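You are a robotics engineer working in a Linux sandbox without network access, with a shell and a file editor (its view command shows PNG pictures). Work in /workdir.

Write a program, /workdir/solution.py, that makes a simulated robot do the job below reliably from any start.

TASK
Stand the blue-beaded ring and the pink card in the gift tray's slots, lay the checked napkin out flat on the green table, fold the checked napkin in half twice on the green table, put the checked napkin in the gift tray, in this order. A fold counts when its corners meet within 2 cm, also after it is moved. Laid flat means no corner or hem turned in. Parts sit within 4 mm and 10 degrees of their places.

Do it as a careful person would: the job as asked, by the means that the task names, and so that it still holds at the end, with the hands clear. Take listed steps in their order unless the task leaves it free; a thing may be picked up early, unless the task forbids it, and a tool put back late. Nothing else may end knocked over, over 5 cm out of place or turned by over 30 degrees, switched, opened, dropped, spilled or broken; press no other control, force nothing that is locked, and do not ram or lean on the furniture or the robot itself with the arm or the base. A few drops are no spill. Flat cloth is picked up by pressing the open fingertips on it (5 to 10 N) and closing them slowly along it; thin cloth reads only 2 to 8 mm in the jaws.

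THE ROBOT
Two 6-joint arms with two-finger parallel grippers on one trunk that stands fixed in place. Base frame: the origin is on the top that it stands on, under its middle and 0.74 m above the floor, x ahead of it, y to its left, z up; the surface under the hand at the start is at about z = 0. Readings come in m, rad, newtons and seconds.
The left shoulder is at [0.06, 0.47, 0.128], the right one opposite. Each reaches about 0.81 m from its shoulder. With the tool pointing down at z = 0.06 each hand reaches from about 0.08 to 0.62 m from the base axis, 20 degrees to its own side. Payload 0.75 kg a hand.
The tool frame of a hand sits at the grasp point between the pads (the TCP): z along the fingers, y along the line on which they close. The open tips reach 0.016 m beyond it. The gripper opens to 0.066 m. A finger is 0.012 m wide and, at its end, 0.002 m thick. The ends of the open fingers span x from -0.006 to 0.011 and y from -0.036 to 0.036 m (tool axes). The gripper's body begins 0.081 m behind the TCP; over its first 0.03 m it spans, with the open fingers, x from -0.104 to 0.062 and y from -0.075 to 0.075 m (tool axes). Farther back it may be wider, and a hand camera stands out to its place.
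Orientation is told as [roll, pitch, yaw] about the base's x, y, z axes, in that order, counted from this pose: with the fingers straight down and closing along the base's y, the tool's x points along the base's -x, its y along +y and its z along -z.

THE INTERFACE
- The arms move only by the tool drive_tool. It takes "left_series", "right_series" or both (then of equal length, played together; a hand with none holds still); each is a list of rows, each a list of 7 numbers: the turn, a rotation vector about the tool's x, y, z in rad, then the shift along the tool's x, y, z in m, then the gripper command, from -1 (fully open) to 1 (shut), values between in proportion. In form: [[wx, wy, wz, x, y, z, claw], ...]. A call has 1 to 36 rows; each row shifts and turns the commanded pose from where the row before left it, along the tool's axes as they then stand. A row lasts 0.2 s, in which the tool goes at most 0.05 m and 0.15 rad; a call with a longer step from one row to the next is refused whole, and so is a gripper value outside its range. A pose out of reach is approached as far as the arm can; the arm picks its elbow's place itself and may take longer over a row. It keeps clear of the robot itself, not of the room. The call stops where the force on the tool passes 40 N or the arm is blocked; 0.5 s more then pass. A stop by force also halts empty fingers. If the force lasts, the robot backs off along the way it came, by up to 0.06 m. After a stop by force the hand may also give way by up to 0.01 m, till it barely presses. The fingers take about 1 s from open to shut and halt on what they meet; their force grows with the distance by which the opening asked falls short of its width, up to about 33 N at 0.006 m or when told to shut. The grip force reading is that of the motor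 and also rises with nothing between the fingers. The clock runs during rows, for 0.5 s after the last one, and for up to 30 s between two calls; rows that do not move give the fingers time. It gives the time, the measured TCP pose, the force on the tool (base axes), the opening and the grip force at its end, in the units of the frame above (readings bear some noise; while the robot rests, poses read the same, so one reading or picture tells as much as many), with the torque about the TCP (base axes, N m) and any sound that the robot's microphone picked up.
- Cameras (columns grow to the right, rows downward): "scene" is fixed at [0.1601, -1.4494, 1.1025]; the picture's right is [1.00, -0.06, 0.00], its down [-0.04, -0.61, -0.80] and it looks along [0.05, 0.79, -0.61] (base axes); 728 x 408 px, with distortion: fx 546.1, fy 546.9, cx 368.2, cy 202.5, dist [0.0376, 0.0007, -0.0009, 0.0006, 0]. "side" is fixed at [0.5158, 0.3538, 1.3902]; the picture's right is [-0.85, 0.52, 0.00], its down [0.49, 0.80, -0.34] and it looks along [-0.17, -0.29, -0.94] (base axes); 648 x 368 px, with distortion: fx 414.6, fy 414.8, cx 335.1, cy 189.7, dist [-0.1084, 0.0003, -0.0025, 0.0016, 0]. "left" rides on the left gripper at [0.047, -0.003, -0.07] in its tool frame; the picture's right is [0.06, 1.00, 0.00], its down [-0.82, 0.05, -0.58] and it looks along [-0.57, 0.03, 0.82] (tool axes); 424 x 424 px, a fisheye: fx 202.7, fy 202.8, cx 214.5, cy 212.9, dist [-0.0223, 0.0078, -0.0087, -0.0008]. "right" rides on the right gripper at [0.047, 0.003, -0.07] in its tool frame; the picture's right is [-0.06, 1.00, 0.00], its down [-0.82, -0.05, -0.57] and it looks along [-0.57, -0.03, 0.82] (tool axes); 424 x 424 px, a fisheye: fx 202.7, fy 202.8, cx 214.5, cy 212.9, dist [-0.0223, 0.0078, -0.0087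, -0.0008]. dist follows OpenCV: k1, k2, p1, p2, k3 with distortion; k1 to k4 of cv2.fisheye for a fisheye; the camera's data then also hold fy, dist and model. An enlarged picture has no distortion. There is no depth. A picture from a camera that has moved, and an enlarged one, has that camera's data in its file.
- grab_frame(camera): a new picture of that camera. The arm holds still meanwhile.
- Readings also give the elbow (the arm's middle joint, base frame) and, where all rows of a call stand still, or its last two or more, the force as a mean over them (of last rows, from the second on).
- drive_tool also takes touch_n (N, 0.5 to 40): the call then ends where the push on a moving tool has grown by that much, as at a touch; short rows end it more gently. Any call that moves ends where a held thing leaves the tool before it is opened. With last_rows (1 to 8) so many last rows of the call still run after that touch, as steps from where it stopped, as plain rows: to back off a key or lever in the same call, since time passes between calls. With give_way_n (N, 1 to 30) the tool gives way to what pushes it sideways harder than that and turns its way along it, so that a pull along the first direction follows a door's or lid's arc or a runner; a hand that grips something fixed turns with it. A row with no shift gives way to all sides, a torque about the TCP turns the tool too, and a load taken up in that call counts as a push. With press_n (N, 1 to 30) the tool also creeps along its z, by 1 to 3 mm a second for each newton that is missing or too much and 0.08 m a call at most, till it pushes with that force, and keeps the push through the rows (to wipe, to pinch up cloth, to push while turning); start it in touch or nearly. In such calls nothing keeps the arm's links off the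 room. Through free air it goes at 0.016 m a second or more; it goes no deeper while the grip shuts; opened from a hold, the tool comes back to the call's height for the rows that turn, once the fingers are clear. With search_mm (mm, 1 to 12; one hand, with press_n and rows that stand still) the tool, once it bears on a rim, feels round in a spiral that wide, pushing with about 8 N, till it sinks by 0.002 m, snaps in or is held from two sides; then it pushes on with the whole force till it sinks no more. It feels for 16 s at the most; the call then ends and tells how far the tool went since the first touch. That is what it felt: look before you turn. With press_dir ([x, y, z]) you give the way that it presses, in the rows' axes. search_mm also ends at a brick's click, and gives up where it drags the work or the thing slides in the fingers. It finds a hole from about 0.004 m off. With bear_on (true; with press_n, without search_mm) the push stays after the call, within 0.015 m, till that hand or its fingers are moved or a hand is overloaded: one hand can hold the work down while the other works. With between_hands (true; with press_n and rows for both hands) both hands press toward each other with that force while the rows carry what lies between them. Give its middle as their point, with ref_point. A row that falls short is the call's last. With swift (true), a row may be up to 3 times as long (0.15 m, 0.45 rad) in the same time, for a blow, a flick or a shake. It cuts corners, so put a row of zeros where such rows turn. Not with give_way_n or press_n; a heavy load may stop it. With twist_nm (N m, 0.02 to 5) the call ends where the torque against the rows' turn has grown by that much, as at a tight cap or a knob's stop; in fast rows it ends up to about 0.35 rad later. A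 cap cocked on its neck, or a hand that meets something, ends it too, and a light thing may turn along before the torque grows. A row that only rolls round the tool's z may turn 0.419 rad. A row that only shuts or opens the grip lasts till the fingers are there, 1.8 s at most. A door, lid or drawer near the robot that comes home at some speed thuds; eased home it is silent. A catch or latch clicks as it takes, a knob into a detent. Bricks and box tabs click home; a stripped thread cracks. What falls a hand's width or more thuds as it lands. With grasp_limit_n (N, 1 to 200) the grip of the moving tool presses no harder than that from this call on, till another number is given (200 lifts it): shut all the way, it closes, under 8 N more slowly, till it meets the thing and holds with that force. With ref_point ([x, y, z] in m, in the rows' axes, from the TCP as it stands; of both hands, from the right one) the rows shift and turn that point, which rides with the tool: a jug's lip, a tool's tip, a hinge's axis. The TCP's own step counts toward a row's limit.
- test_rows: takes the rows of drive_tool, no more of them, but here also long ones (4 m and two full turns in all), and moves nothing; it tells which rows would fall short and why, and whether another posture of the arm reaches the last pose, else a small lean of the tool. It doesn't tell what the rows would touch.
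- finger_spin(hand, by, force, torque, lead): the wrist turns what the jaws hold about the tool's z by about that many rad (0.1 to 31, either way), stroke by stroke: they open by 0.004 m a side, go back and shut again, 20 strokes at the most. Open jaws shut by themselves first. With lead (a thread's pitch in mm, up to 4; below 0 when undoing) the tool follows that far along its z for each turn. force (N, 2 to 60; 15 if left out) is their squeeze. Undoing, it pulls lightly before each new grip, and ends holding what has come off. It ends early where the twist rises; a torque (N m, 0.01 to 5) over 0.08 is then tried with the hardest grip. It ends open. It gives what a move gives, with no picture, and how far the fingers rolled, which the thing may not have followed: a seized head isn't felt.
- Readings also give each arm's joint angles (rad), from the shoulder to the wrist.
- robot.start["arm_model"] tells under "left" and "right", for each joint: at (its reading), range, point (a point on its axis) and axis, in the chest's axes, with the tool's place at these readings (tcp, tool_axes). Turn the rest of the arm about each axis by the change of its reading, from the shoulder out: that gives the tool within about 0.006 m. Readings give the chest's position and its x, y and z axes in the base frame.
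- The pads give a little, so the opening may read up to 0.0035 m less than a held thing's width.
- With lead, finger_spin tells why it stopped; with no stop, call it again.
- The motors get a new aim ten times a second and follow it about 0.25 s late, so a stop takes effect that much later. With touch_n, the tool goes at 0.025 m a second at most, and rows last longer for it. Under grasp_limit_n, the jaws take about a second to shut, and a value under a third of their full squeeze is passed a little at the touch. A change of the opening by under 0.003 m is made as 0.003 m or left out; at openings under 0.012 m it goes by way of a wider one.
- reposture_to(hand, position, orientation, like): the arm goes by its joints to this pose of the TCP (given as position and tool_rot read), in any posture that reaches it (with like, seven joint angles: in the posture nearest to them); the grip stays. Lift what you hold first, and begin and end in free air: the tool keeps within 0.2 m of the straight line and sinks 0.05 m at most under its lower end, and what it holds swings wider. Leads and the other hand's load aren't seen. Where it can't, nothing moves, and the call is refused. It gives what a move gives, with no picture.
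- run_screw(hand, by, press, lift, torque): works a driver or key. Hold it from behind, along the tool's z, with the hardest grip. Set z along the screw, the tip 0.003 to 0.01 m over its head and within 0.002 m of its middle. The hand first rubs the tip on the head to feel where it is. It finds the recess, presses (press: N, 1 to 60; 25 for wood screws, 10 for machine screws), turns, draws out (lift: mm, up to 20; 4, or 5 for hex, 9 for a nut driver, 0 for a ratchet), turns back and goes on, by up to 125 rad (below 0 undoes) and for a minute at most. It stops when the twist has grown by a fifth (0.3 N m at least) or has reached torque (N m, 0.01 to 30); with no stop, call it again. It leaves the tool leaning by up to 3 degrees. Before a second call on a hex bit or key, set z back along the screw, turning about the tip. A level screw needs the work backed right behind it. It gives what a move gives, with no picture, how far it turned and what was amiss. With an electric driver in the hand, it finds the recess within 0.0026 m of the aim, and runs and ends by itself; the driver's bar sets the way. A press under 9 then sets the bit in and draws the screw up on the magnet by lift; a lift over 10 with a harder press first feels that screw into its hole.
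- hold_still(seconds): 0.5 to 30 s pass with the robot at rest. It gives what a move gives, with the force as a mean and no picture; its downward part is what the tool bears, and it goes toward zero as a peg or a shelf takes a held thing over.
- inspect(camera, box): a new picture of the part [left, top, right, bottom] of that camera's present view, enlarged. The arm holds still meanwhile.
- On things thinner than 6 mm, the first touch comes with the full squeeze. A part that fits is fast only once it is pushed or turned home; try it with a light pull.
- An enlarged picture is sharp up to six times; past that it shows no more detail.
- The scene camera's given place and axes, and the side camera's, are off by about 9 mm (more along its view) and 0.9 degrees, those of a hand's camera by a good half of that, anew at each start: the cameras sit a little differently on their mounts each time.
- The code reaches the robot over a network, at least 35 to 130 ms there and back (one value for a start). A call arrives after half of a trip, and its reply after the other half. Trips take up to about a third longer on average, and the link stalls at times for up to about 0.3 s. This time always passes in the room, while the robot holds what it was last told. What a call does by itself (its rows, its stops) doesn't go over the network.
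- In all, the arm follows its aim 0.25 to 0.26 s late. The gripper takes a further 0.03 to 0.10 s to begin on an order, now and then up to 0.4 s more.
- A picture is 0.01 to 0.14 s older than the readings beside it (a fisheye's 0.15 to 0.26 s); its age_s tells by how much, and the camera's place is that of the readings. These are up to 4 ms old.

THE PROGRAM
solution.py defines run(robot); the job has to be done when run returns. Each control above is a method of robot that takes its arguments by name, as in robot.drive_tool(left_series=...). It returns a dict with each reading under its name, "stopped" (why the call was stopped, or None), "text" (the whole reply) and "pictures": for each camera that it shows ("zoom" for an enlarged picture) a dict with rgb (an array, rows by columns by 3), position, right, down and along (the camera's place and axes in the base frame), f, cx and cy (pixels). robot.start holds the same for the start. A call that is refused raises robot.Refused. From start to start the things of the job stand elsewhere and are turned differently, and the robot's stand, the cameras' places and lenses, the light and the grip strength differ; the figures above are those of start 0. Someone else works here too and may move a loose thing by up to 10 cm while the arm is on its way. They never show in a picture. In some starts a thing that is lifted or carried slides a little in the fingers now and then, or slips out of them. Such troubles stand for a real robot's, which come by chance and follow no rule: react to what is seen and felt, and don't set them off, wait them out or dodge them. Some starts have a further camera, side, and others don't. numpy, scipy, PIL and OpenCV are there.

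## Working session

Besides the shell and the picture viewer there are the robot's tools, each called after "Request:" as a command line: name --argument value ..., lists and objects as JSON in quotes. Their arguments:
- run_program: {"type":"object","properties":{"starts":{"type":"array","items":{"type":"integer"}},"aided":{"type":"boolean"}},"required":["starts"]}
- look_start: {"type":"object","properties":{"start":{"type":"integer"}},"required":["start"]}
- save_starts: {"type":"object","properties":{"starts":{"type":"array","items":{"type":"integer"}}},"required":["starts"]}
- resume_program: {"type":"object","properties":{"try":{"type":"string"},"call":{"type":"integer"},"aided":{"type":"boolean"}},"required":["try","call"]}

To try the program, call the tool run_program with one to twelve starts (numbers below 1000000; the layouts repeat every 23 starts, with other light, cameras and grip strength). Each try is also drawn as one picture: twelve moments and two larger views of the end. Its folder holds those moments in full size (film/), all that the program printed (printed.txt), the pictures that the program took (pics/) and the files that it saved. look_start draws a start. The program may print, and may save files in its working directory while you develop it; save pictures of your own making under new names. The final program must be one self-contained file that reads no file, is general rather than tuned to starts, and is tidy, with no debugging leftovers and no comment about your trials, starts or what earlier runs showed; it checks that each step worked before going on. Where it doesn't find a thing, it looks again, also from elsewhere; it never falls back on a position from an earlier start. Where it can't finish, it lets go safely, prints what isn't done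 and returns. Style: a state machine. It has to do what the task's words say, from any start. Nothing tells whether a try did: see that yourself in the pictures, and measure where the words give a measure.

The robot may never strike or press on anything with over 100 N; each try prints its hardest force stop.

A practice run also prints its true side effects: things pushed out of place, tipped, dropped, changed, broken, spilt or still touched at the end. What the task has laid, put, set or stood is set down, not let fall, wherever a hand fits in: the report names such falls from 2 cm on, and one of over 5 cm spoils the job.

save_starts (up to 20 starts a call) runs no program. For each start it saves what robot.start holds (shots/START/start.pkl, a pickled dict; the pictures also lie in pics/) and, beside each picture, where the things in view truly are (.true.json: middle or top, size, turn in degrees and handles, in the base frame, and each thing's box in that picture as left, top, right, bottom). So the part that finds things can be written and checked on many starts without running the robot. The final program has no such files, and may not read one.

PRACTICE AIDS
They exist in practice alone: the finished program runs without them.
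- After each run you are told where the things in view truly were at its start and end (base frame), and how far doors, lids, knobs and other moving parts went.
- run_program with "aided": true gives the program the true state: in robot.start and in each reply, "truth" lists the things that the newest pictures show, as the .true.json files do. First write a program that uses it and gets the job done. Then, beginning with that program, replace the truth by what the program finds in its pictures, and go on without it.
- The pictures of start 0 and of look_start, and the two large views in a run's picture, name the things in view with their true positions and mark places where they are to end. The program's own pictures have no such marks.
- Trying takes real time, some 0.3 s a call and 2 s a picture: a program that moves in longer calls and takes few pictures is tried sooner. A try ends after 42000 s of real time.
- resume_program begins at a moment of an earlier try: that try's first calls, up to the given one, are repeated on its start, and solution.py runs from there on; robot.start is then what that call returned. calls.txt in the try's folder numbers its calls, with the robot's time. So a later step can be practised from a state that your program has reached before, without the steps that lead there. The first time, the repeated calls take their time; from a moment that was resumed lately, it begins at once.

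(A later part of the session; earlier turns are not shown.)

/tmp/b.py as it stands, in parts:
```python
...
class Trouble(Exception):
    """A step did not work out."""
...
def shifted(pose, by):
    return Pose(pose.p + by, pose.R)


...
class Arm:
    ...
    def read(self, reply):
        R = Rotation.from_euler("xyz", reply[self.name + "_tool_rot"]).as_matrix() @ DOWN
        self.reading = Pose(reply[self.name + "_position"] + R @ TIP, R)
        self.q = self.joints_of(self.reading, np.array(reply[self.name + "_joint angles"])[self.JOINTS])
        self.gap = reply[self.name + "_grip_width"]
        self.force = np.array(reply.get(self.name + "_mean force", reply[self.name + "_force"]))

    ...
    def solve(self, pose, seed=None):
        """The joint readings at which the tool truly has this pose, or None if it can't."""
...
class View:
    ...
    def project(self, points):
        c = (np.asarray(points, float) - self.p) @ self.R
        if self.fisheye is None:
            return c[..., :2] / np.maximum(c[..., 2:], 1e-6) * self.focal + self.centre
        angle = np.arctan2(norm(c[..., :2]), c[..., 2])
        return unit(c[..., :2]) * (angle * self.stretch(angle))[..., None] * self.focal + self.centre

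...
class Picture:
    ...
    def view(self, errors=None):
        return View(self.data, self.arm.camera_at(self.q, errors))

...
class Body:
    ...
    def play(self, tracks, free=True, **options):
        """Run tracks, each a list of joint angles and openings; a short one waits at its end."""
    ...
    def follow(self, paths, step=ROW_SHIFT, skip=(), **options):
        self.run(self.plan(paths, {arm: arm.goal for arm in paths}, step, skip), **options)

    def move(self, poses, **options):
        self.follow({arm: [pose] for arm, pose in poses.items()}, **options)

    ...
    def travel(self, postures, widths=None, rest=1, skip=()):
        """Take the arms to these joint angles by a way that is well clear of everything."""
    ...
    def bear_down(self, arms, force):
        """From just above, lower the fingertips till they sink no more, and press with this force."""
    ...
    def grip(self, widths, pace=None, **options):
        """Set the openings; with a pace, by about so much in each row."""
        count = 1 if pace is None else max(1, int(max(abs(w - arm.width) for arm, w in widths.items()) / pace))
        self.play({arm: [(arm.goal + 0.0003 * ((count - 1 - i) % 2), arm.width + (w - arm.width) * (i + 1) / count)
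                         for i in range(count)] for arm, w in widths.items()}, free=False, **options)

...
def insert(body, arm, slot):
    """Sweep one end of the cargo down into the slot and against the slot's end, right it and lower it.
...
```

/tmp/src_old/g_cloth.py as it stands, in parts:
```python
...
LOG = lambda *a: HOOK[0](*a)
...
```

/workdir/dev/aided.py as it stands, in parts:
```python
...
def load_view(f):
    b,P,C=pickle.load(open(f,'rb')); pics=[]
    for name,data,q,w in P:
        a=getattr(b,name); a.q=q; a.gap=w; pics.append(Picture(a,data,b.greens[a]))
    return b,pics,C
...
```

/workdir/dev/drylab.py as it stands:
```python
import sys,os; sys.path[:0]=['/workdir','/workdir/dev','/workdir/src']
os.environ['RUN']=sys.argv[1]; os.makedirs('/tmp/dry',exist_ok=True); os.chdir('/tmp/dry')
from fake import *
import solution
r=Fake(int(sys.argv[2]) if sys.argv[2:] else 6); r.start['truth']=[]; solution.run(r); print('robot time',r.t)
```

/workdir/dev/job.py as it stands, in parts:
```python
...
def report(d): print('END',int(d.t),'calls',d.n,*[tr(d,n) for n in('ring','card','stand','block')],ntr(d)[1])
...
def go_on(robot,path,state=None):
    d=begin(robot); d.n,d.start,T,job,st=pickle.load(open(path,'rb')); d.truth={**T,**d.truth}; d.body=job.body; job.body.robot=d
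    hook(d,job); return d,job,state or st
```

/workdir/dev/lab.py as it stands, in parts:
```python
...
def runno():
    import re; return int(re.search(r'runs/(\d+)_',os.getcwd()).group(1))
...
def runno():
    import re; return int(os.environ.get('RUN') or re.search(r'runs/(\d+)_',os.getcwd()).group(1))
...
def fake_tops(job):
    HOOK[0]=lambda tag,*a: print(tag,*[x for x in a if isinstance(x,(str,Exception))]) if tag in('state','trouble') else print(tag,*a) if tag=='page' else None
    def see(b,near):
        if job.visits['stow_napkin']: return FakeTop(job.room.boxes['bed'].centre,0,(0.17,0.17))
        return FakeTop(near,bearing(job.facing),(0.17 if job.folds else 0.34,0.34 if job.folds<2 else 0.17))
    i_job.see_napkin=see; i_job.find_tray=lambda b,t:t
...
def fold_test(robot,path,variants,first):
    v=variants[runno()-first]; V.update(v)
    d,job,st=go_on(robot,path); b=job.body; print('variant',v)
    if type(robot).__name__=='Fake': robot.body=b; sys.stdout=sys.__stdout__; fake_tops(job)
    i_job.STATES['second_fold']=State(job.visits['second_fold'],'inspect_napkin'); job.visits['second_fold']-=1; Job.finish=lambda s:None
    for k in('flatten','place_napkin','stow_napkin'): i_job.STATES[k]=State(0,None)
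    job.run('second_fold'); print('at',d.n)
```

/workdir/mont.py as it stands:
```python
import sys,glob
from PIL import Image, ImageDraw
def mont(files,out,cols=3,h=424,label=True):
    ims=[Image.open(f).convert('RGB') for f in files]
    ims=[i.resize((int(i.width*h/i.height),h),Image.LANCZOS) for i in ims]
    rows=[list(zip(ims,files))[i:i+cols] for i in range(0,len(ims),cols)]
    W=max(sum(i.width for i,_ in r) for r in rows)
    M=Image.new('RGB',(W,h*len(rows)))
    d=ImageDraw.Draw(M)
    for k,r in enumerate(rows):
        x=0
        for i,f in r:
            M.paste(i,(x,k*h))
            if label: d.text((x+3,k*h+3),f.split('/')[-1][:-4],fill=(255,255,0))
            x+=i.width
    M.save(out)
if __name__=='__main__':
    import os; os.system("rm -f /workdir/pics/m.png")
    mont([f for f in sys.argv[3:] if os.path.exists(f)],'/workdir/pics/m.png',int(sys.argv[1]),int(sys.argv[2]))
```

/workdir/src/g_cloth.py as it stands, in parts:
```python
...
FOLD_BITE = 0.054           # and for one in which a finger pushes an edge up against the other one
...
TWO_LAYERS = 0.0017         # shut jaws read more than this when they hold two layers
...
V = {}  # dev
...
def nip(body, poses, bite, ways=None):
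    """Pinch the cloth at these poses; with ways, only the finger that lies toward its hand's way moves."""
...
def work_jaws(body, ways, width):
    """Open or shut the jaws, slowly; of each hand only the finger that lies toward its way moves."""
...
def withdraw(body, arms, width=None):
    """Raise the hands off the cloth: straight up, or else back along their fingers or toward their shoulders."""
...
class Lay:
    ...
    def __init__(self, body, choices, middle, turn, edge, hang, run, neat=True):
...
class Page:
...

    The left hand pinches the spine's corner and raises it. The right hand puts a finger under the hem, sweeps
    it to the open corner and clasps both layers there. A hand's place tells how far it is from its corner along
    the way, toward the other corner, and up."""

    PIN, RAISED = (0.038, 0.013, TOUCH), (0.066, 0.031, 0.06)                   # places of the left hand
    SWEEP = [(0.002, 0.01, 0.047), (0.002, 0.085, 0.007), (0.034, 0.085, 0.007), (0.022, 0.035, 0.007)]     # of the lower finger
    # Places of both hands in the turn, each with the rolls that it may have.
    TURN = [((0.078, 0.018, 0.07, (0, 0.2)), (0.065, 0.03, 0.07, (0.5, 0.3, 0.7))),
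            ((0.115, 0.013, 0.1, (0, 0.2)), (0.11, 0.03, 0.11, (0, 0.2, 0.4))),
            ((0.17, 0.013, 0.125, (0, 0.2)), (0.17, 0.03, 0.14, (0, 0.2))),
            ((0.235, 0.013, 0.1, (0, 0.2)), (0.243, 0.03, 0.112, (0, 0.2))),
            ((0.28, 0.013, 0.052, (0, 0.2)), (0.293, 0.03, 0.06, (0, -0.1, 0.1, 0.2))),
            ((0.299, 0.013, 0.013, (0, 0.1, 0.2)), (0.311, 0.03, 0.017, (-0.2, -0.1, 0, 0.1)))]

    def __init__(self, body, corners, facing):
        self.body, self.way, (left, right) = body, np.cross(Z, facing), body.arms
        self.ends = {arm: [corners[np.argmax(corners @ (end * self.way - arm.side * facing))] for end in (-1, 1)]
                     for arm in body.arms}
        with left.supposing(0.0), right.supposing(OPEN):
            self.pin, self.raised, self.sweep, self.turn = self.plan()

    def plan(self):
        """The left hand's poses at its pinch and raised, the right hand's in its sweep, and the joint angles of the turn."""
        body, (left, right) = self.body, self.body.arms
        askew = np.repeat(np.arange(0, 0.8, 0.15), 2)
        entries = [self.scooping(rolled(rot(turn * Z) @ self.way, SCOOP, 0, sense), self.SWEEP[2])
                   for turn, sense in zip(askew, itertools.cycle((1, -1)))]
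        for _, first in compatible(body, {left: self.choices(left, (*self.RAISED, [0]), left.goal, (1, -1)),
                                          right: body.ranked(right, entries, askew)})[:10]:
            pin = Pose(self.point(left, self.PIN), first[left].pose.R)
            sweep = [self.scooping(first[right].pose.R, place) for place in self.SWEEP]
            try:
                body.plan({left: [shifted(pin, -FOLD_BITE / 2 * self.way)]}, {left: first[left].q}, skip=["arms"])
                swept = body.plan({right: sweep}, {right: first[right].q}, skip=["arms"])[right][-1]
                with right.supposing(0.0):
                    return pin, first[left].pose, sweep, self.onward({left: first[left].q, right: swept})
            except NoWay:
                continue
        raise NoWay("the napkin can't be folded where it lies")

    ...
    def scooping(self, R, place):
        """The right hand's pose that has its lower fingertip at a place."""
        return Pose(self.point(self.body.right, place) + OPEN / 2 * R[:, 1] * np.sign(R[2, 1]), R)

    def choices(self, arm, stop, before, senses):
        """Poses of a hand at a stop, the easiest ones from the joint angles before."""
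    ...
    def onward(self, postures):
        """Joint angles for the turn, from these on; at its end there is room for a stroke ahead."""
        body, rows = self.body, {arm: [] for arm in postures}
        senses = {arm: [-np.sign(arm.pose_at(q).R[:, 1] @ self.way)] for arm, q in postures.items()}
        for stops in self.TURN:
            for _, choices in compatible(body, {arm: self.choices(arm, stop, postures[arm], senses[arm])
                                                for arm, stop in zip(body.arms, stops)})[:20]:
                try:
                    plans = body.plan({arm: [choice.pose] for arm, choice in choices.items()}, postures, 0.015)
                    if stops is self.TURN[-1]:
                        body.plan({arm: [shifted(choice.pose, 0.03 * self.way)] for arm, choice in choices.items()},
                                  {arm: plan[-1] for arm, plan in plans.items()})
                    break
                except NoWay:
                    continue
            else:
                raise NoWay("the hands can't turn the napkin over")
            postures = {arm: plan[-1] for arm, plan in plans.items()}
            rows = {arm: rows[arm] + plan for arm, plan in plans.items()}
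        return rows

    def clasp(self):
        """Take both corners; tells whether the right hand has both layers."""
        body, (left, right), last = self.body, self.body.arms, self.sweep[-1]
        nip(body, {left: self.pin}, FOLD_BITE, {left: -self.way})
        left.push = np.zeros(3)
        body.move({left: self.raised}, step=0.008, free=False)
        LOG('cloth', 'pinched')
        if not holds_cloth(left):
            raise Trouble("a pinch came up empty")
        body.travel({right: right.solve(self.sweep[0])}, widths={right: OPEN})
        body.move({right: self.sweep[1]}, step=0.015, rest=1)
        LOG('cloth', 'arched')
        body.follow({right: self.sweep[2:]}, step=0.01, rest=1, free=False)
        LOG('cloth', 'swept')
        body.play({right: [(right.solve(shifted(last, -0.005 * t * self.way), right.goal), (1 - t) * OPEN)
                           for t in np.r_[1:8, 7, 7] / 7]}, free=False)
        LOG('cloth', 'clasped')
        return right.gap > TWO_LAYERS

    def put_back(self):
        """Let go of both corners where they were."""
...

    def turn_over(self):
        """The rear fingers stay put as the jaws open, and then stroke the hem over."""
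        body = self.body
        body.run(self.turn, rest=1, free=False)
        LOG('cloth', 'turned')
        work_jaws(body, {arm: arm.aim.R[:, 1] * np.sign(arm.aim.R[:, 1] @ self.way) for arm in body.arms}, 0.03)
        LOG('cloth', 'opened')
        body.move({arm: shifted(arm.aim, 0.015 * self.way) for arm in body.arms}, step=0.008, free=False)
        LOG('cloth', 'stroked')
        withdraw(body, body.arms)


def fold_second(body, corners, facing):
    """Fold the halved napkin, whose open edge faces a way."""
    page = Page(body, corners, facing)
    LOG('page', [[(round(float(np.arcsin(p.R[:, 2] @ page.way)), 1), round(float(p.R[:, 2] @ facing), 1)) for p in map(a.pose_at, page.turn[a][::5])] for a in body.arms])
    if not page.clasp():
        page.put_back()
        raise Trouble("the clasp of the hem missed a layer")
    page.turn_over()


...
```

View /workdir/pics/m.png

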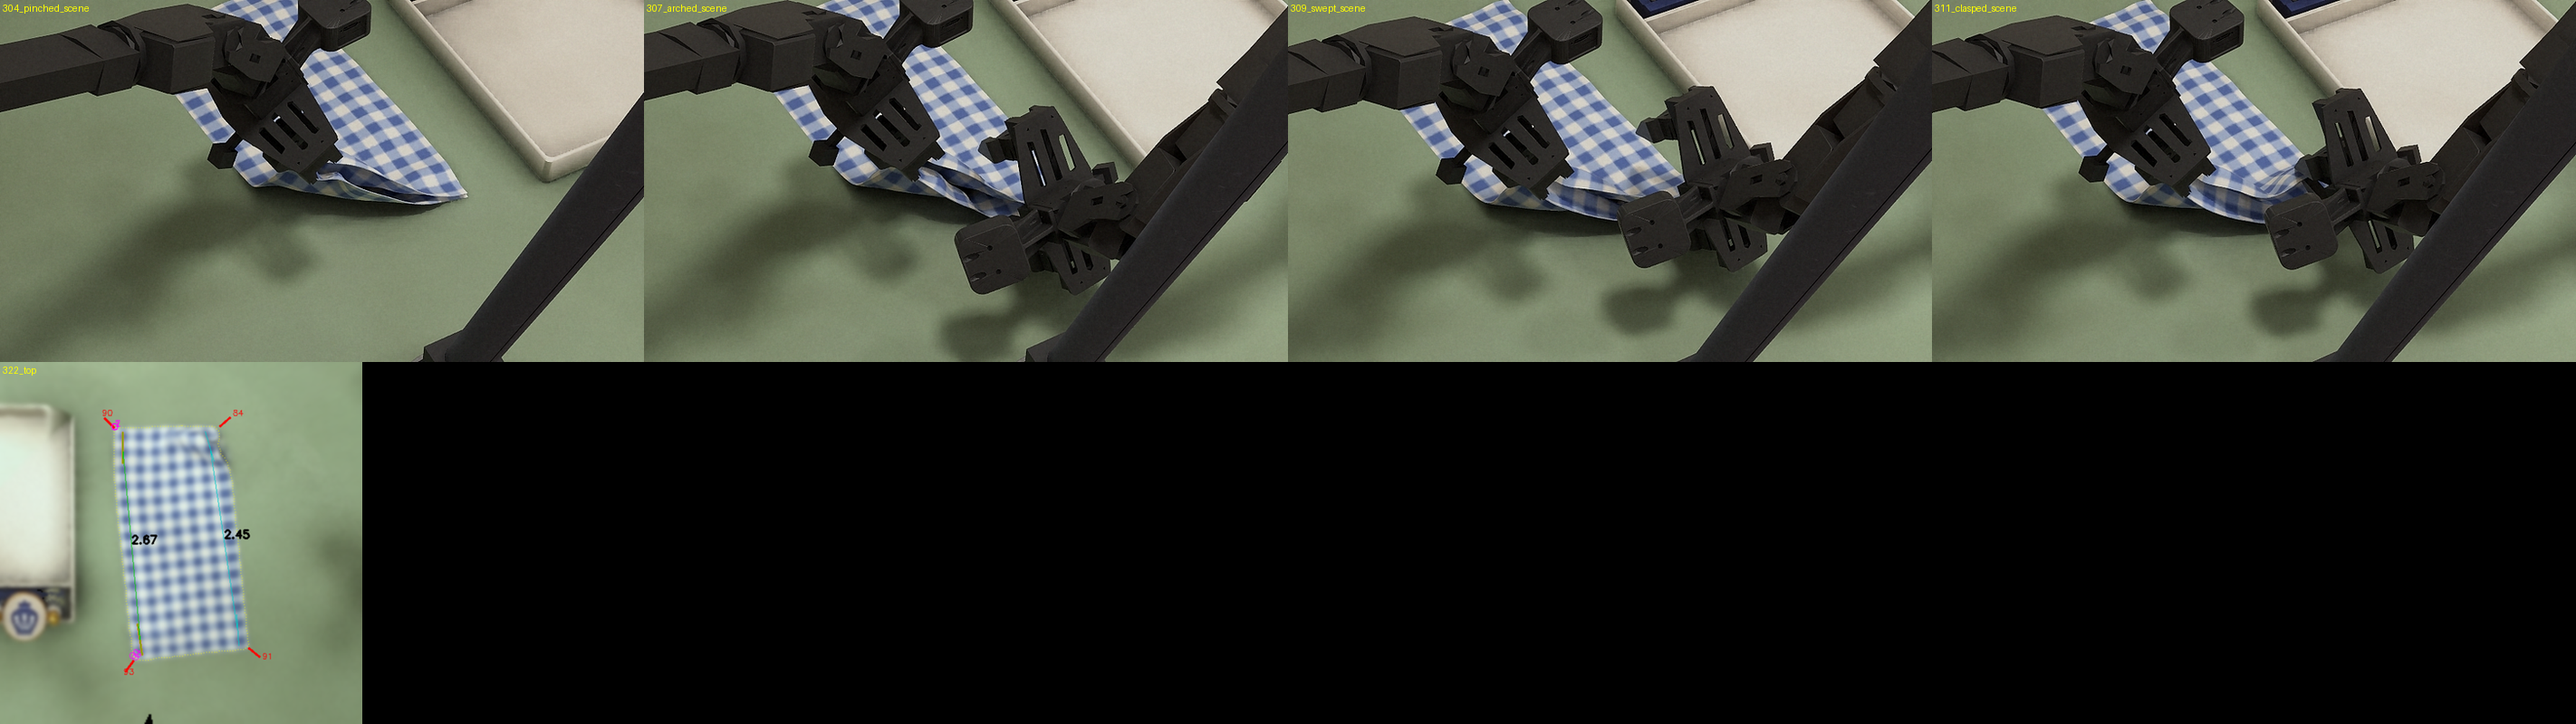

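```bash
cd /workdir && python - <<'E'
p='src/g_cloth.py'; s=open(p).read()
s=s.replace("self.choices(left, (*self.RAISED, [0]), left.goal, (1, -1))","self.choices(left, (*self.RAISED, [V.get('tilt', 0.06)]), left.goal, (1, -1))")
old=s[s.index("    def clasp(self):"):s.index("    def turn_over(self):")]
new='''    def raise_spine(self):
        body, left = self.body, self.body.left
        nip(body, {left: self.pin}, FOLD_BITE, {left: -self.way})
        LOG('lifted', [left])
        if left.gap > V.get('both', 0.002):
            left.push = np.zeros(3)
            body.move({left: self.raised}, step=0.008, free=False)
            LOG('cloth', 'pinched')
        if left.gap <= V.get('both', 0.002):
            self.drop_spine()
            raise Trouble("the pinch of the spine missed a layer")

    def drop_spine(self):
        """Put the spine's corner back; the finger that pushed it up strokes it out."""
        body, left = self.body, self.body.left
        body.move({left: self.pin}, step=0.01, free=False)
        body.bear_down([left], 4)
        work_jaws(body, {left: -self.way}, FOLD_BITE)
        withdraw(body, [left])

    def clasp_hem(self):
        body, right, last = self.body, self.body.right, self.sweep[-1]
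        body.travel({right: right.solve(self.sweep[0])}, widths={right: OPEN})
        body.move({right: self.sweep[1]}, step=0.015, rest=1)
        LOG('cloth', 'arched')
        body.follow({right: self.sweep[2:]}, step=0.01, rest=1, free=False)
        LOG('cloth', 'swept')
        body.play({right: [(right.solve(shifted(last, -0.005 * t * self.way), right.goal), (1 - t) * OPEN)
                           for t in np.r_[1:8, 7, 7] / 7]}, free=False)
        LOG('cloth', 'clasped')
        if right.gap <= TWO_LAYERS:
            body.grip({right: OPEN}, pace=0.01)
            body.follow({right: [self.scooping(last.R, (-0.01, 0.035, 0.009)), self.sweep[0]]}, step=0.012, free=False)
            body.travel({right: right.parked})
            self.drop_spine()
            raise Trouble("the clasp of the hem missed a layer")

'''
s=s.replace(old,new)
s=s.replace('''    if not page.clasp():
        page.put_back()
        raise Trouble("the clasp of the hem missed a layer")
''','''    page.raise_spine()
    page.clasp_hem()
''')
open(p,'w').write(s)
E
cat > solution.py <<'E'
import sys; sys.path.insert(0,'/workdir/dev')
from lab import *
@guarded
def run(robot):
    V.update([dict(tilt=0.06),dict(tilt=0.09)][runno()-84])
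    d,job,st=go_on(robot,'/workdir/runs/078_start61/c296.pkl'); b=job.body; print(V)
    if type(robot).__name__=='Fake': robot.body=b; sys.stdout=sys.__stdout__; fake_tops(job)
    i_job.STATES['flatten']=State(0,None); i_job.STATES['place_napkin']=State(job.visits['place_napkin']+4,'inspect_napkin')
    job.run('second_fold'); report(d)
E
python dev/drylab.py 84 15 2>&1 | tail -4
```

```text
state block_back
All done.
END 76 calls 333 ring [ 454 -270   51] y90 t0 card [ 454 -390   43] y90 t0 stand [256 443  13] y-50 t0 block [123 290  15] y-74 t0 open 0.51 top 10 pairs 4 6 [ 216 -157    1] [ 213 -152    1] [ 550 -118    5] [ 550 -115    3]
robot time 76.6
```

Request:
resume_program --try "078_start61" --call 296 --aided true

```text
start 61: the program ran to its end; ended at 523 s after 25 calls; force stops 0; side effects: none; picture: runs/084_start61/film.png
truly, at the start (base frame, m): blue-beaded ring middle [0.087, 0.217, 0.038], turned 177.0 degrees; pink card middle [0.257, 0.444, 0.038], turned -51.0 degrees; checked napkin middle [0.426, 0.271, 0.022], its own corners [[0.341, 0.341, 0.001], [0.37, 0.213, 0.001], [0.39, 0.226, 0.025], [0.544, 0.361, 0.001]], 21% lying open; green table top [0.33, 0.005, 0.0], turned -90.0 degrees; gift tray top [0.305, -0.33, 0.005], turned -90.0 degrees; card stand middle [0.258, 0.444, 0.013], turned -51.0 degrees; ring block middle [0.123, 0.29, 0.015], turned -74.0 degrees; gift tray middle [0.33, -0.33, 0.016], turned -90.0 degrees
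truly, at the end (base frame, m): blue-beaded ring middle [0.454, -0.27, 0.051], turned 90.0 degrees; pink card middle [0.454, -0.39, 0.043], turned 90.0 degrees; checked napkin middle [0.47, -0.038, 0.003], its own corners [[0.542, -0.11, 0.002], [0.575, -0.102, 0.004], [0.57, -0.098, 0.008], [0.545, -0.107, 0.001]], 28% lying open; green table top [0.33, 0.005, 0.0], turned -90.0 degrees; gift tray top [0.306, -0.33, 0.005], turned -90.0 degrees; card stand middle [0.256, 0.443, 0.013], turned -50.0 degrees; gift tray middle [0.331, -0.33, 0.016], turned -90.0 degrees; ring block middle [0.123, 0.29, 0.015], turned -74.0 degrees; fretwork pane middle [0.142, -0.7, 0.053], turned 0.0 degrees; fretwork pane middle [0.142, -0.75, 0.053], turned 0.0 degrees
```

```bash
cd /workdir && cat runs/084_start61/out.txt | cut -c1-230
```

```text
{'tilt': 0.06}
296 t480 == second_fold
  page [[(0.0, 0.4), (-0.0, 0.5), (0.0, 0.6), (0.0, 0.6), (0.0, 0.6), (0.0, 0.6)], [(0.8, -0.0), (0.3, -0.3), (-0.0, -0.6), (0.0, -0.6), (0.0, -0.6), (0.0, -0.6)]]
 301 pinch [[-0.2, 0.3, 0.7]] [0.0025] [0.0025]
 303 cloth pinched [258  -4  57] 0.0025 | [ 538 -111    6] [ 198 -127   19] [ 199 -130   14] [ 542 -109    3]
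 306 cloth arched [259  -5  61] 0.0025 [224 -69  35] 0.0660 | [ 538 -111    6] [ 199 -115    2] [ 200 -123    1] [ 542 -109    3]
 308 cloth swept [259  -5  61] 0.0025 [ 252 -115   33] 0.0660 | [ 538 -111    6] [ 201 -127   26] [ 203 -133   24] [ 542 -109    3]
 310 cloth clasped [260  -6  63] 0.0025 [ 246 -116   34] 0.0021 | [ 538 -111    6] [ 216 -131   56] [ 216 -132   51] [ 542 -109    3]
 312 cloth turned [497  39  13] 0.0025 [523 -87  20] 0.0021 | [ 542 -108    7] [ 527 -104   48] [ 525 -102   43] [ 546 -105    3]
 314 cloth opened [514  42  11] 0.0300 [538 -88  11] 0.0304 | [ 541 -109    6] [563 -80  37] [559 -83  35] [ 545 -107    2]
 316 cloth stroked [528  44  10] 0.0300 [553 -86  12] 0.0304 | [ 542 -110    3] [570 -93  24] [565 -96  22] [ 545 -107    1]
317 t516 == inspect_napkin
 320 NAP area 0.0329 dev 2 sides [181 187 174 191] folds None | open 0.28 top 23 worst 34 [570 -98   8] [ 575 -102    4] [ 542 -110    2] [ 545 -107    1] cuts [ 7  4  5 24]
Not done: lay the napkin out flat; fold the napkin twice; put the napkin in the tray.
END 522 calls 321 ring [ 454 -270   51] y90 t0 card [ 454 -390   43] y90 t0 stand [256 443  13] y-50 t0 block [123 290  15] y-74 t0 open 0.28 top 23 worst 34 [570 -98   8] [ 575 -102    4] [ 542 -110    2] [ 545 -107    1]
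```

```bash
cd /workdir && python mont.py 4 420 runs/084_start61/v/*.png
```

```text
(no output)
```

View /workdir/pics/m.png

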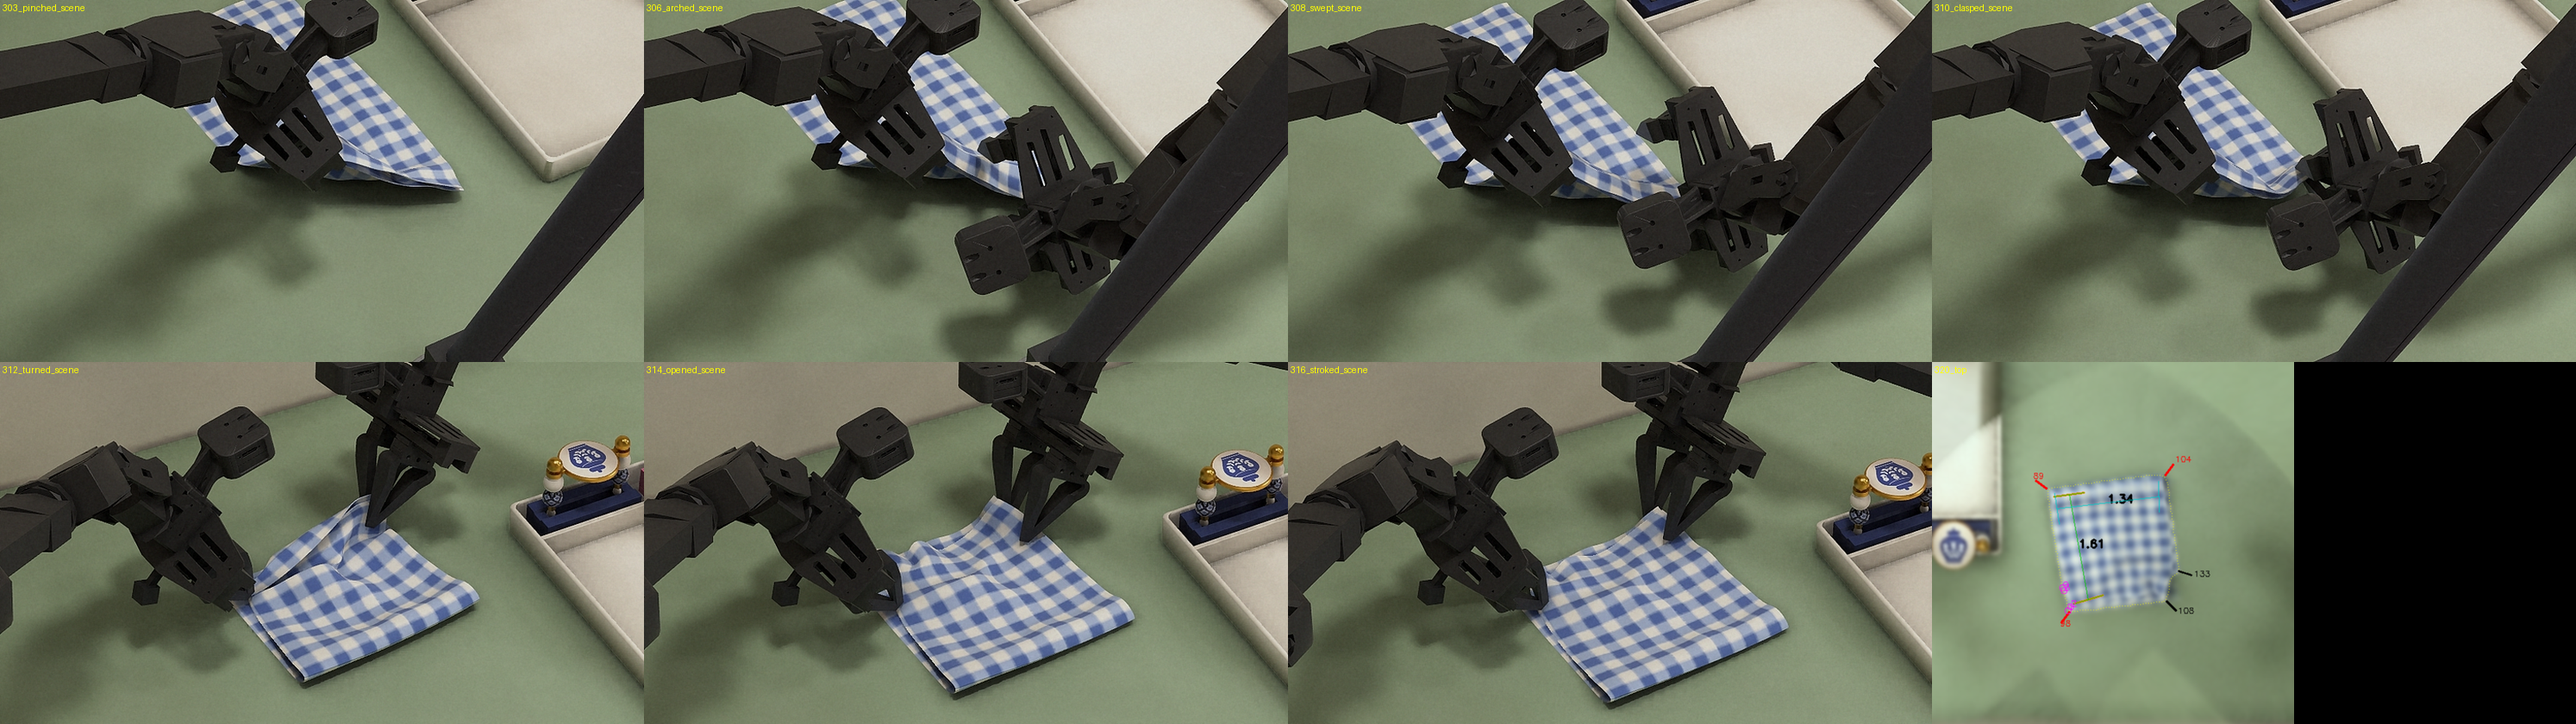

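```bash
cd /workdir && ls runs/084_start61/film runs/084_start61/pics | head -50; python - <<'E'
import sys; sys.path[:0]=['/workdir/dev','/workdir/src']
from job import *
b,pics,C=load_view('/workdir/runs/084_start61/v/320_top.pkl')
ims=[]
for p in pics:
    u=p.view().project(np.array([0.47,-0.03,0.0])); ims.append(cv2.resize(cv2.getRectSubPix(p.data['rgb'],(170,170),tuple(map(float,u))),None,fx=4,fy=4,interpolation=cv2.INTER_CUBIC)[...,::-1])
cv2.imwrite('/workdir/pics/m.png',np.hstack(ims))
E
```

```text
runs/084_start61/film:
00_480s.png
01_480s.png
02_480s.png
03_512s.png
04_512s.png
05_512s.png
06_512s.png
07_512s.png
08_512s.png
09_523s.png
10_523s.png
11_523s.png

runs/084_start61/pics:
339_right.json
339_right.png
346_zoom.json
346_zoom.png
349_zoom.json
349_zoom.png
351_zoom.json
351_zoom.png
353_zoom.json
353_zoom.png
356_zoom.json
356_zoom.png
358_zoom.json
358_zoom.png
360_zoom.json
360_zoom.png
363_left.json
363_left.png
364_right.json
364_right.png
```

View /workdir/pics/m.png

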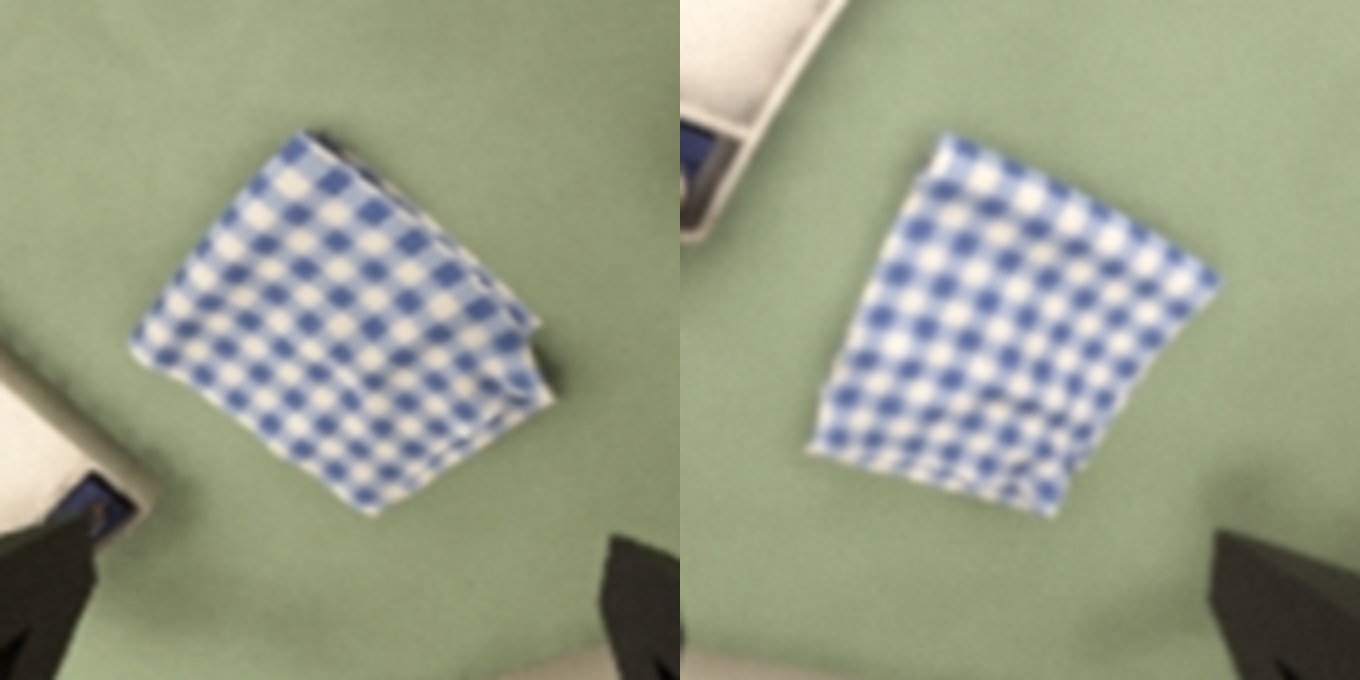

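```bash
cd /workdir && python - <<'E'
p='src/g_cloth.py'; s=open(p).read()
old=s[s.index("    TURN = [((0.078"):s.index("    def __init__(self, body, corners, facing):")]
new='''    TURN = [((0.078, 0.018, 0.07, (0, 0.2)), (0.065, 0.03, 0.07, (0.5, 0.3, 0.7))),
            ((0.112, 0.013, 0.095, (0, 0.2)), (0.107, 0.03, 0.102, (0, 0.2, 0.4))),
            ((0.16, 0.01, 0.108, (0, 0.2)), (0.16, 0.03, 0.118, (0, 0.2))),
            ((0.229, 0.007, 0.089, (0, 0.2)), (0.237, 0.028, 0.097, (0, 0.2))),
            ((0.26, 0.005, 0.05, (0, 0.2)), (0.271, 0.026, 0.056, (0, -0.1, 0.1, 0.2))),
            ((0.272, 0.005, 0.013, (0, 0.1, 0.2)), (0.284, 0.026, 0.017, (-0.2, -0.1, 0, 0.1)))]

'''
s=s.replace(old,new)
s=s.replace("shifted(arm.aim, 0.015 * self.way) for arm in body.arms}, step=0.008","shifted(arm.aim, V.get('stroke', 0.02) * self.way) for arm in body.arms}, step=0.008")
s=s.replace("np.sign(arm.aim.R[:, 1] @ self.way) for arm in body.arms}, 0.03)","np.sign(arm.aim.R[:, 1] @ self.way) for arm in body.arms}, V.get('open', 0.03))")
open(p,'w').write(s)
E
ls runs | tail -2
cat > solution.py <<'E'
import sys; sys.path.insert(0,'/workdir/dev')
from lab import *
@guarded
def run(robot):
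    V.update([dict(),dict(open=0.046,stroke=0.025)][(runno()-85)%2])
    d,job,st=go_on(robot,'/workdir/runs/078_start61/c296.pkl'); b=job.body; print(V)
    if type(robot).__name__=='Fake': robot.body=b; sys.stdout=sys.__stdout__; fake_tops(job)
    i_job.STATES['flatten']=State(0,None); i_job.STATES['place_napkin']=State(job.visits['place_napkin']+4,'inspect_napkin')
    job.run('second_fold'); report(d)
E
python dev/drylab.py 86 15 2>&1 | tail -14
```

```text
083_start61
084_start61
state inspect_napkin
state second_fold
page [[(0.0, 0.4), (-0.0, 0.5), (0.0, 0.6), (0.0, 0.6), (0.0, 0.6), (0.0, 0.6)], [(0.8, -0.0), (0.3, -0.3), (-0.0, -0.6), (0.0, -0.6), (0.0, -0.6), (-0.1, -0.6)]]
second_fold: no way through [[0.51, 0.05, 0.01], [0.54, -0.08, 0.01]]
trouble no way through [[0.51, 0.05, 0.01], [0.54, -0.08, 0.01]]
state inspect_napkin
state second_fold
page [[(0.0, 0.4), (-0.0, 0.5), (0.0, 0.6), (0.0, 0.6), (0.0, 0.6), (0.0, 0.6)], [(0.8, -0.0), (0.3, -0.3), (-0.0, -0.6), (0.0, -0.6), (0.0, -0.6), (-0.1, -0.6)]]
second_fold: no way through [[0.51, 0.05, 0.01], [0.54, -0.08, 0.01]]
trouble no way through [[0.51, 0.05, 0.01], [0.54, -0.08, 0.01]]
state inspect_napkin
Not done: fold the napkin twice; put the napkin in the tray.
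END 263 calls 413 ring [ 454 -270   51] y90 t0 card [ 454 -390   43] y90 t0 stand [256 443  13] y-50 t0 block [123 290  15] y-74 t0 open 0.51 top 10 pairs 4 6 [ 216 -157    1] [ 213 -152    1] [ 550 -118    5] [ 550 -115    3]
robot time 263.40000000000026
```

```bash
cd /workdir && sed -i "s/shifted(choice.pose, 0.03 \* self.way)\] for arm, choice/shifted(choice.pose, (V.get('open', 0.03) \/ 2 + V.get('stroke', 0.02)) * self.way)] for arm, choice/" src/g_cloth.py && python dev/drylab.py 86 15 2>&1 | tail -14;  python dev/drylab.py 85 15 2>&1 | tail -14
```

```text
state second_fold
page [[(0.0, 0.4), (-0.0, 0.5), (0.0, 0.6), (0.0, 0.6), (0.0, 0.6), (-0.0, 0.5)], [(0.8, -0.0), (0.3, -0.3), (-0.0, -0.6), (0.0, -0.6), (0.0, -0.5), (-0.1, -0.6)]]
state inspect_napkin
state place_napkin
state inspect_napkin
state place_napkin
state inspect_napkin
state stow_napkin
state inspect_napkin
state block_back
All done.
END 76 calls 333 ring [ 454 -270   51] y90 t0 card [ 454 -390   43] y90 t0 stand [256 443  13] y-50 t0 block [123 290  15] y-74 t0 open 0.51 top 10 pairs 4 6 [ 216 -157    1] [ 213 -152    1] [ 550 -118    5] [ 550 -115    3]
robot time 76.99999999999999
state second_fold
page [[(0.0, 0.4), (-0.0, 0.5), (0.0, 0.6), (0.0, 0.6), (0.0, 0.6), (0.0, 0.6)], [(0.8, -0.0), (0.3, -0.3), (-0.0, -0.6), (0.0, -0.6), (0.0, -0.5), (-0.1, -0.5)]]
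state inspect_napkin
state place_napkin
state inspect_napkin
state place_napkin
state inspect_napkin
state stow_napkin
state inspect_napkin
state block_back
All done.
END 76 calls 333 ring [ 454 -270   51] y90 t0 card [ 454 -390   43] y90 t0 stand [256 443  13] y-50 t0 block [123 290  15] y-74 t0 open 0.51 top 10 pairs 4 6 [ 216 -157    1] [ 213 -152    1] [ 550 -118    5] [ 550 -115    3]
robot time 76.19999999999999
```

Request:
resume_program --try "078_start61" --call 296 --aided true

```text
start 61: the program ran to its end; ended at 527 s after 31 calls; force stops 0; side effects: none; picture: runs/085_start61/film.png
truly, at the start (base frame, m): blue-beaded ring middle [0.087, 0.217, 0.038], turned 177.0 degrees; pink card middle [0.257, 0.444, 0.038], turned -51.0 degrees; checked napkin middle [0.426, 0.271, 0.022], its own corners [[0.341, 0.341, 0.001], [0.37, 0.213, 0.001], [0.39, 0.226, 0.025], [0.544, 0.361, 0.001]], 21% lying open; green table top [0.33, 0.005, 0.0], turned -90.0 degrees; gift tray top [0.305, -0.33, 0.005], turned -90.0 degrees; card stand middle [0.258, 0.444, 0.013], turned -51.0 degrees; ring block middle [0.123, 0.29, 0.015], turned -74.0 degrees; gift tray middle [0.33, -0.33, 0.016], turned -90.0 degrees
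truly, at the end (base frame, m): blue-beaded ring middle [0.454, -0.27, 0.051], turned 90.0 degrees; pink card middle [0.454, -0.39, 0.043], turned 90.0 degrees; checked napkin middle [0.36, -0.046, 0.002], its own corners [[0.533, -0.111, 0.006], [0.191, -0.127, 0.001], [0.194, -0.133, 0.001], [0.539, -0.108, 0.003]], 49% lying open; green table top [0.33, 0.005, 0.0], turned -90.0 degrees; gift tray top [0.306, -0.33, 0.005], turned -90.0 degrees; card stand middle [0.256, 0.443, 0.013], turned -50.0 degrees; gift tray middle [0.331, -0.33, 0.016], turned -90.0 degrees; ring block middle [0.123, 0.29, 0.015], turned -74.0 degrees; fretwork pane middle [0.142, -0.7, 0.053], turned 0.0 degrees; fretwork pane middle [0.142, -0.75, 0.053], turned 0.0 degrees
```

Request:
resume_program --try "078_start61" --call 296 --aided true

```text
start 61: the program ran to its end; ended at 507 s after 18 calls; force stops 0; side effects: none; picture: runs/086_start61/film.png
truly, at the start (base frame, m): blue-beaded ring middle [0.087, 0.217, 0.038], turned 177.0 degrees; pink card middle [0.257, 0.444, 0.038], turned -51.0 degrees; checked napkin middle [0.426, 0.271, 0.022], its own corners [[0.341, 0.341, 0.001], [0.37, 0.213, 0.001], [0.39, 0.226, 0.025], [0.544, 0.361, 0.001]], 21% lying open; green table top [0.33, 0.005, 0.0], turned -90.0 degrees; gift tray top [0.305, -0.33, 0.005], turned -90.0 degrees; card stand middle [0.258, 0.444, 0.013], turned -51.0 degrees; ring block middle [0.123, 0.29, 0.015], turned -74.0 degrees; gift tray middle [0.33, -0.33, 0.016], turned -90.0 degrees
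truly, at the end (base frame, m): blue-beaded ring middle [0.454, -0.27, 0.051], turned 90.0 degrees; pink card middle [0.454, -0.39, 0.043], turned 90.0 degrees; checked napkin middle [0.373, -0.053, 0.002], its own corners [[0.548, -0.116, 0.005], [0.208, -0.148, 0.001], [0.207, -0.145, 0.001], [0.549, -0.114, 0.003]], 49% lying open; green table top [0.33, 0.005, 0.0], turned -90.0 degrees; gift tray top [0.306, -0.33, 0.005], turned -90.0 degrees; card stand middle [0.256, 0.443, 0.013], turned -50.0 degrees; gift tray middle [0.331, -0.33, 0.016], turned -90.0 degrees; ring block middle [0.123, 0.29, 0.015], turned -74.0 degrees; fretwork pane middle [0.142, -0.7, 0.053], turned 0.0 degrees; fretwork pane middle [0.142, -0.75, 0.053], turned 0.0 degrees
```

```bash
cd /workdir && cat runs/08[56]_start61/out.txt | cut -c1-230
```

```text
{}
296 t480 == second_fold
  page [[(0.0, 0.4), (-0.0, 0.5), (0.0, 0.6), (0.0, 0.6), (0.0, 0.6), (0.0, 0.6)], [(0.8, -0.0), (0.3, -0.3), (-0.0, -0.6), (0.0, -0.6), (0.0, -0.5), (-0.1, -0.5)]]
 301 pinch [[-0.6, -0.4, 0.6]] [0.002] [0.002]
second_fold: the pinch of the spine missed a layer
   at raise_spine:515<fold_second:558<second_fold:219
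307 t496 == inspect_napkin
 310 NAP area 0.0591 dev 5 sides [171 351 177 332] folds 1 | open 0.50 top 26 pairs 6 19 [ 191 -126    1] [ 196 -144    1] [ 534 -111    6] [ 539 -108    4] cuts [ 9 14  5  6]
310 t499 == second_fold
  page [[(0.0, 0.4), (-0.0, 0.5), (0.0, 0.6), (0.0, 0.6), (0.0, 0.6), (0.0, 0.6)], [(0.8, -0.1), (0.3, -0.3), (0.0, -0.5), (0.0, -0.6), (0.0, -0.5), (-0.1, -0.4)]]
 315 pinch [[-0.2, 0.5, 0.7]] [0.0022] [0.0022]
 317 cloth pinched [259  -3  56] 0.0020 | [ 533 -111    6] [ 195 -107    4] [ 194 -127    1] [ 539 -108    3]
second_fold: the pinch of the spine missed a layer
   at raise_spine:515<fold_second:558<second_fold:219
323 t520 == inspect_napkin
 326 NAP area 0.0585 dev 7 sides [173 354 176 324] folds None | open 0.49 top 26 pairs 7 7 [ 191 -127    1] [ 194 -133    1] [ 533 -111    6] [ 539 -108    3] cuts [11 17  7  4]
Not done: lay the napkin out flat; fold the napkin twice; put the napkin in the tray.
END 526 calls 327 ring [ 454 -270   51] y90 t0 card [ 454 -390   43] y90 t0 stand [256 443  13] y-50 t0 block [123 290  15] y-74 t0 open 0.49 top 26 pairs 7 7 [ 191 -127    1] [ 194 -133    1] [ 533 -111    6] [ 539 -108    3]
{'open': 0.046, 'stroke': 0.025}
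296 t480 == second_fold
  page [[(0.0, 0.4), (-0.0, 0.5), (0.0, 0.6), (0.0, 0.6), (0.0, 0.6), (-0.0, 0.5)], [(0.8, -0.0), (0.3, -0.3), (-0.0, -0.6), (0.0, -0.6), (0.0, -0.5), (-0.1, -0.6)]]
 301 pinch [[-0.8, 0.4, 0.6]] [0.0055] [0.0055]
 303 cloth pinched [258  -4  56] 0.0018 | [ 548 -116    5] [ 209 -136    2] [ 207 -142    1] [ 549 -114    3]
second_fold: the pinch of the spine missed a layer
   at raise_spine:515<fold_second:558<second_fold:219
310 t501 == inspect_napkin
 313 NAP area 0.0590 dev 4 sides [173 351 176 327] folds None | open 0.49 top 25 pairs 3 3 [ 208 -148    1] [ 207 -145    1] [ 548 -116    5] [ 549 -114    3] cuts [ 7 10  5  4]
Not done: lay the napkin out flat; fold the napkin twice; put the napkin in the tray.
END 507 calls 314 ring [ 454 -270   51] y90 t0 card [ 454 -390   43] y90 t0 stand [256 443  13] y-50 t0 block [123 290  15] y-74 t0 open 0.49 top 25 pairs 3 3 [ 208 -148    1] [ 207 -145    1] [ 548 -116    5] [ 549 -114    3]
```

```bash
cd /workdir && python - <<'E'
import sys; sys.path[:0]=['/workdir/dev','/workdir/src']
from job import *
ims=[]
for f in('085_start61/v/310','085_start61/v/326','086_start61/v/313'):
  b,pics,C=load_view(f'/workdir/runs/{f}_top.pkl')
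  for p in pics[:1]:
    u=p.view().project(np.array([0.25,-0.03,0.0])); ims.append(cv2.resize(cv2.getRectSubPix(p.data['rgb'],(150,150),tuple(map(float,u))),None,fx=4,fy=4,interpolation=cv2.INTER_CUBIC)[...,::-1])
import glob
im2=[cv2.resize(cv2.getRectSubPix(cv2.imread(f),(300,300),(380,230)),None,fx=2,fy=2,interpolation=cv2.INTER_CUBIC) for f in glob.glob('/workdir/runs/08[456]_start61/v/*pinched*')]
cv2.imwrite('/workdir/pics/m.png',np.vstack([np.hstack(ims),np.hstack(im2)])); print(glob.glob('/workdir/runs/08[456]_start61/v/*pinched*'))
E
```

```text
['/workdir/runs/086_start61/v/303_pinched_scene.png', '/workdir/runs/084_start61/v/303_pinched_scene.png', '/workdir/runs/085_start61/v/317_pinched_scene.png']
```

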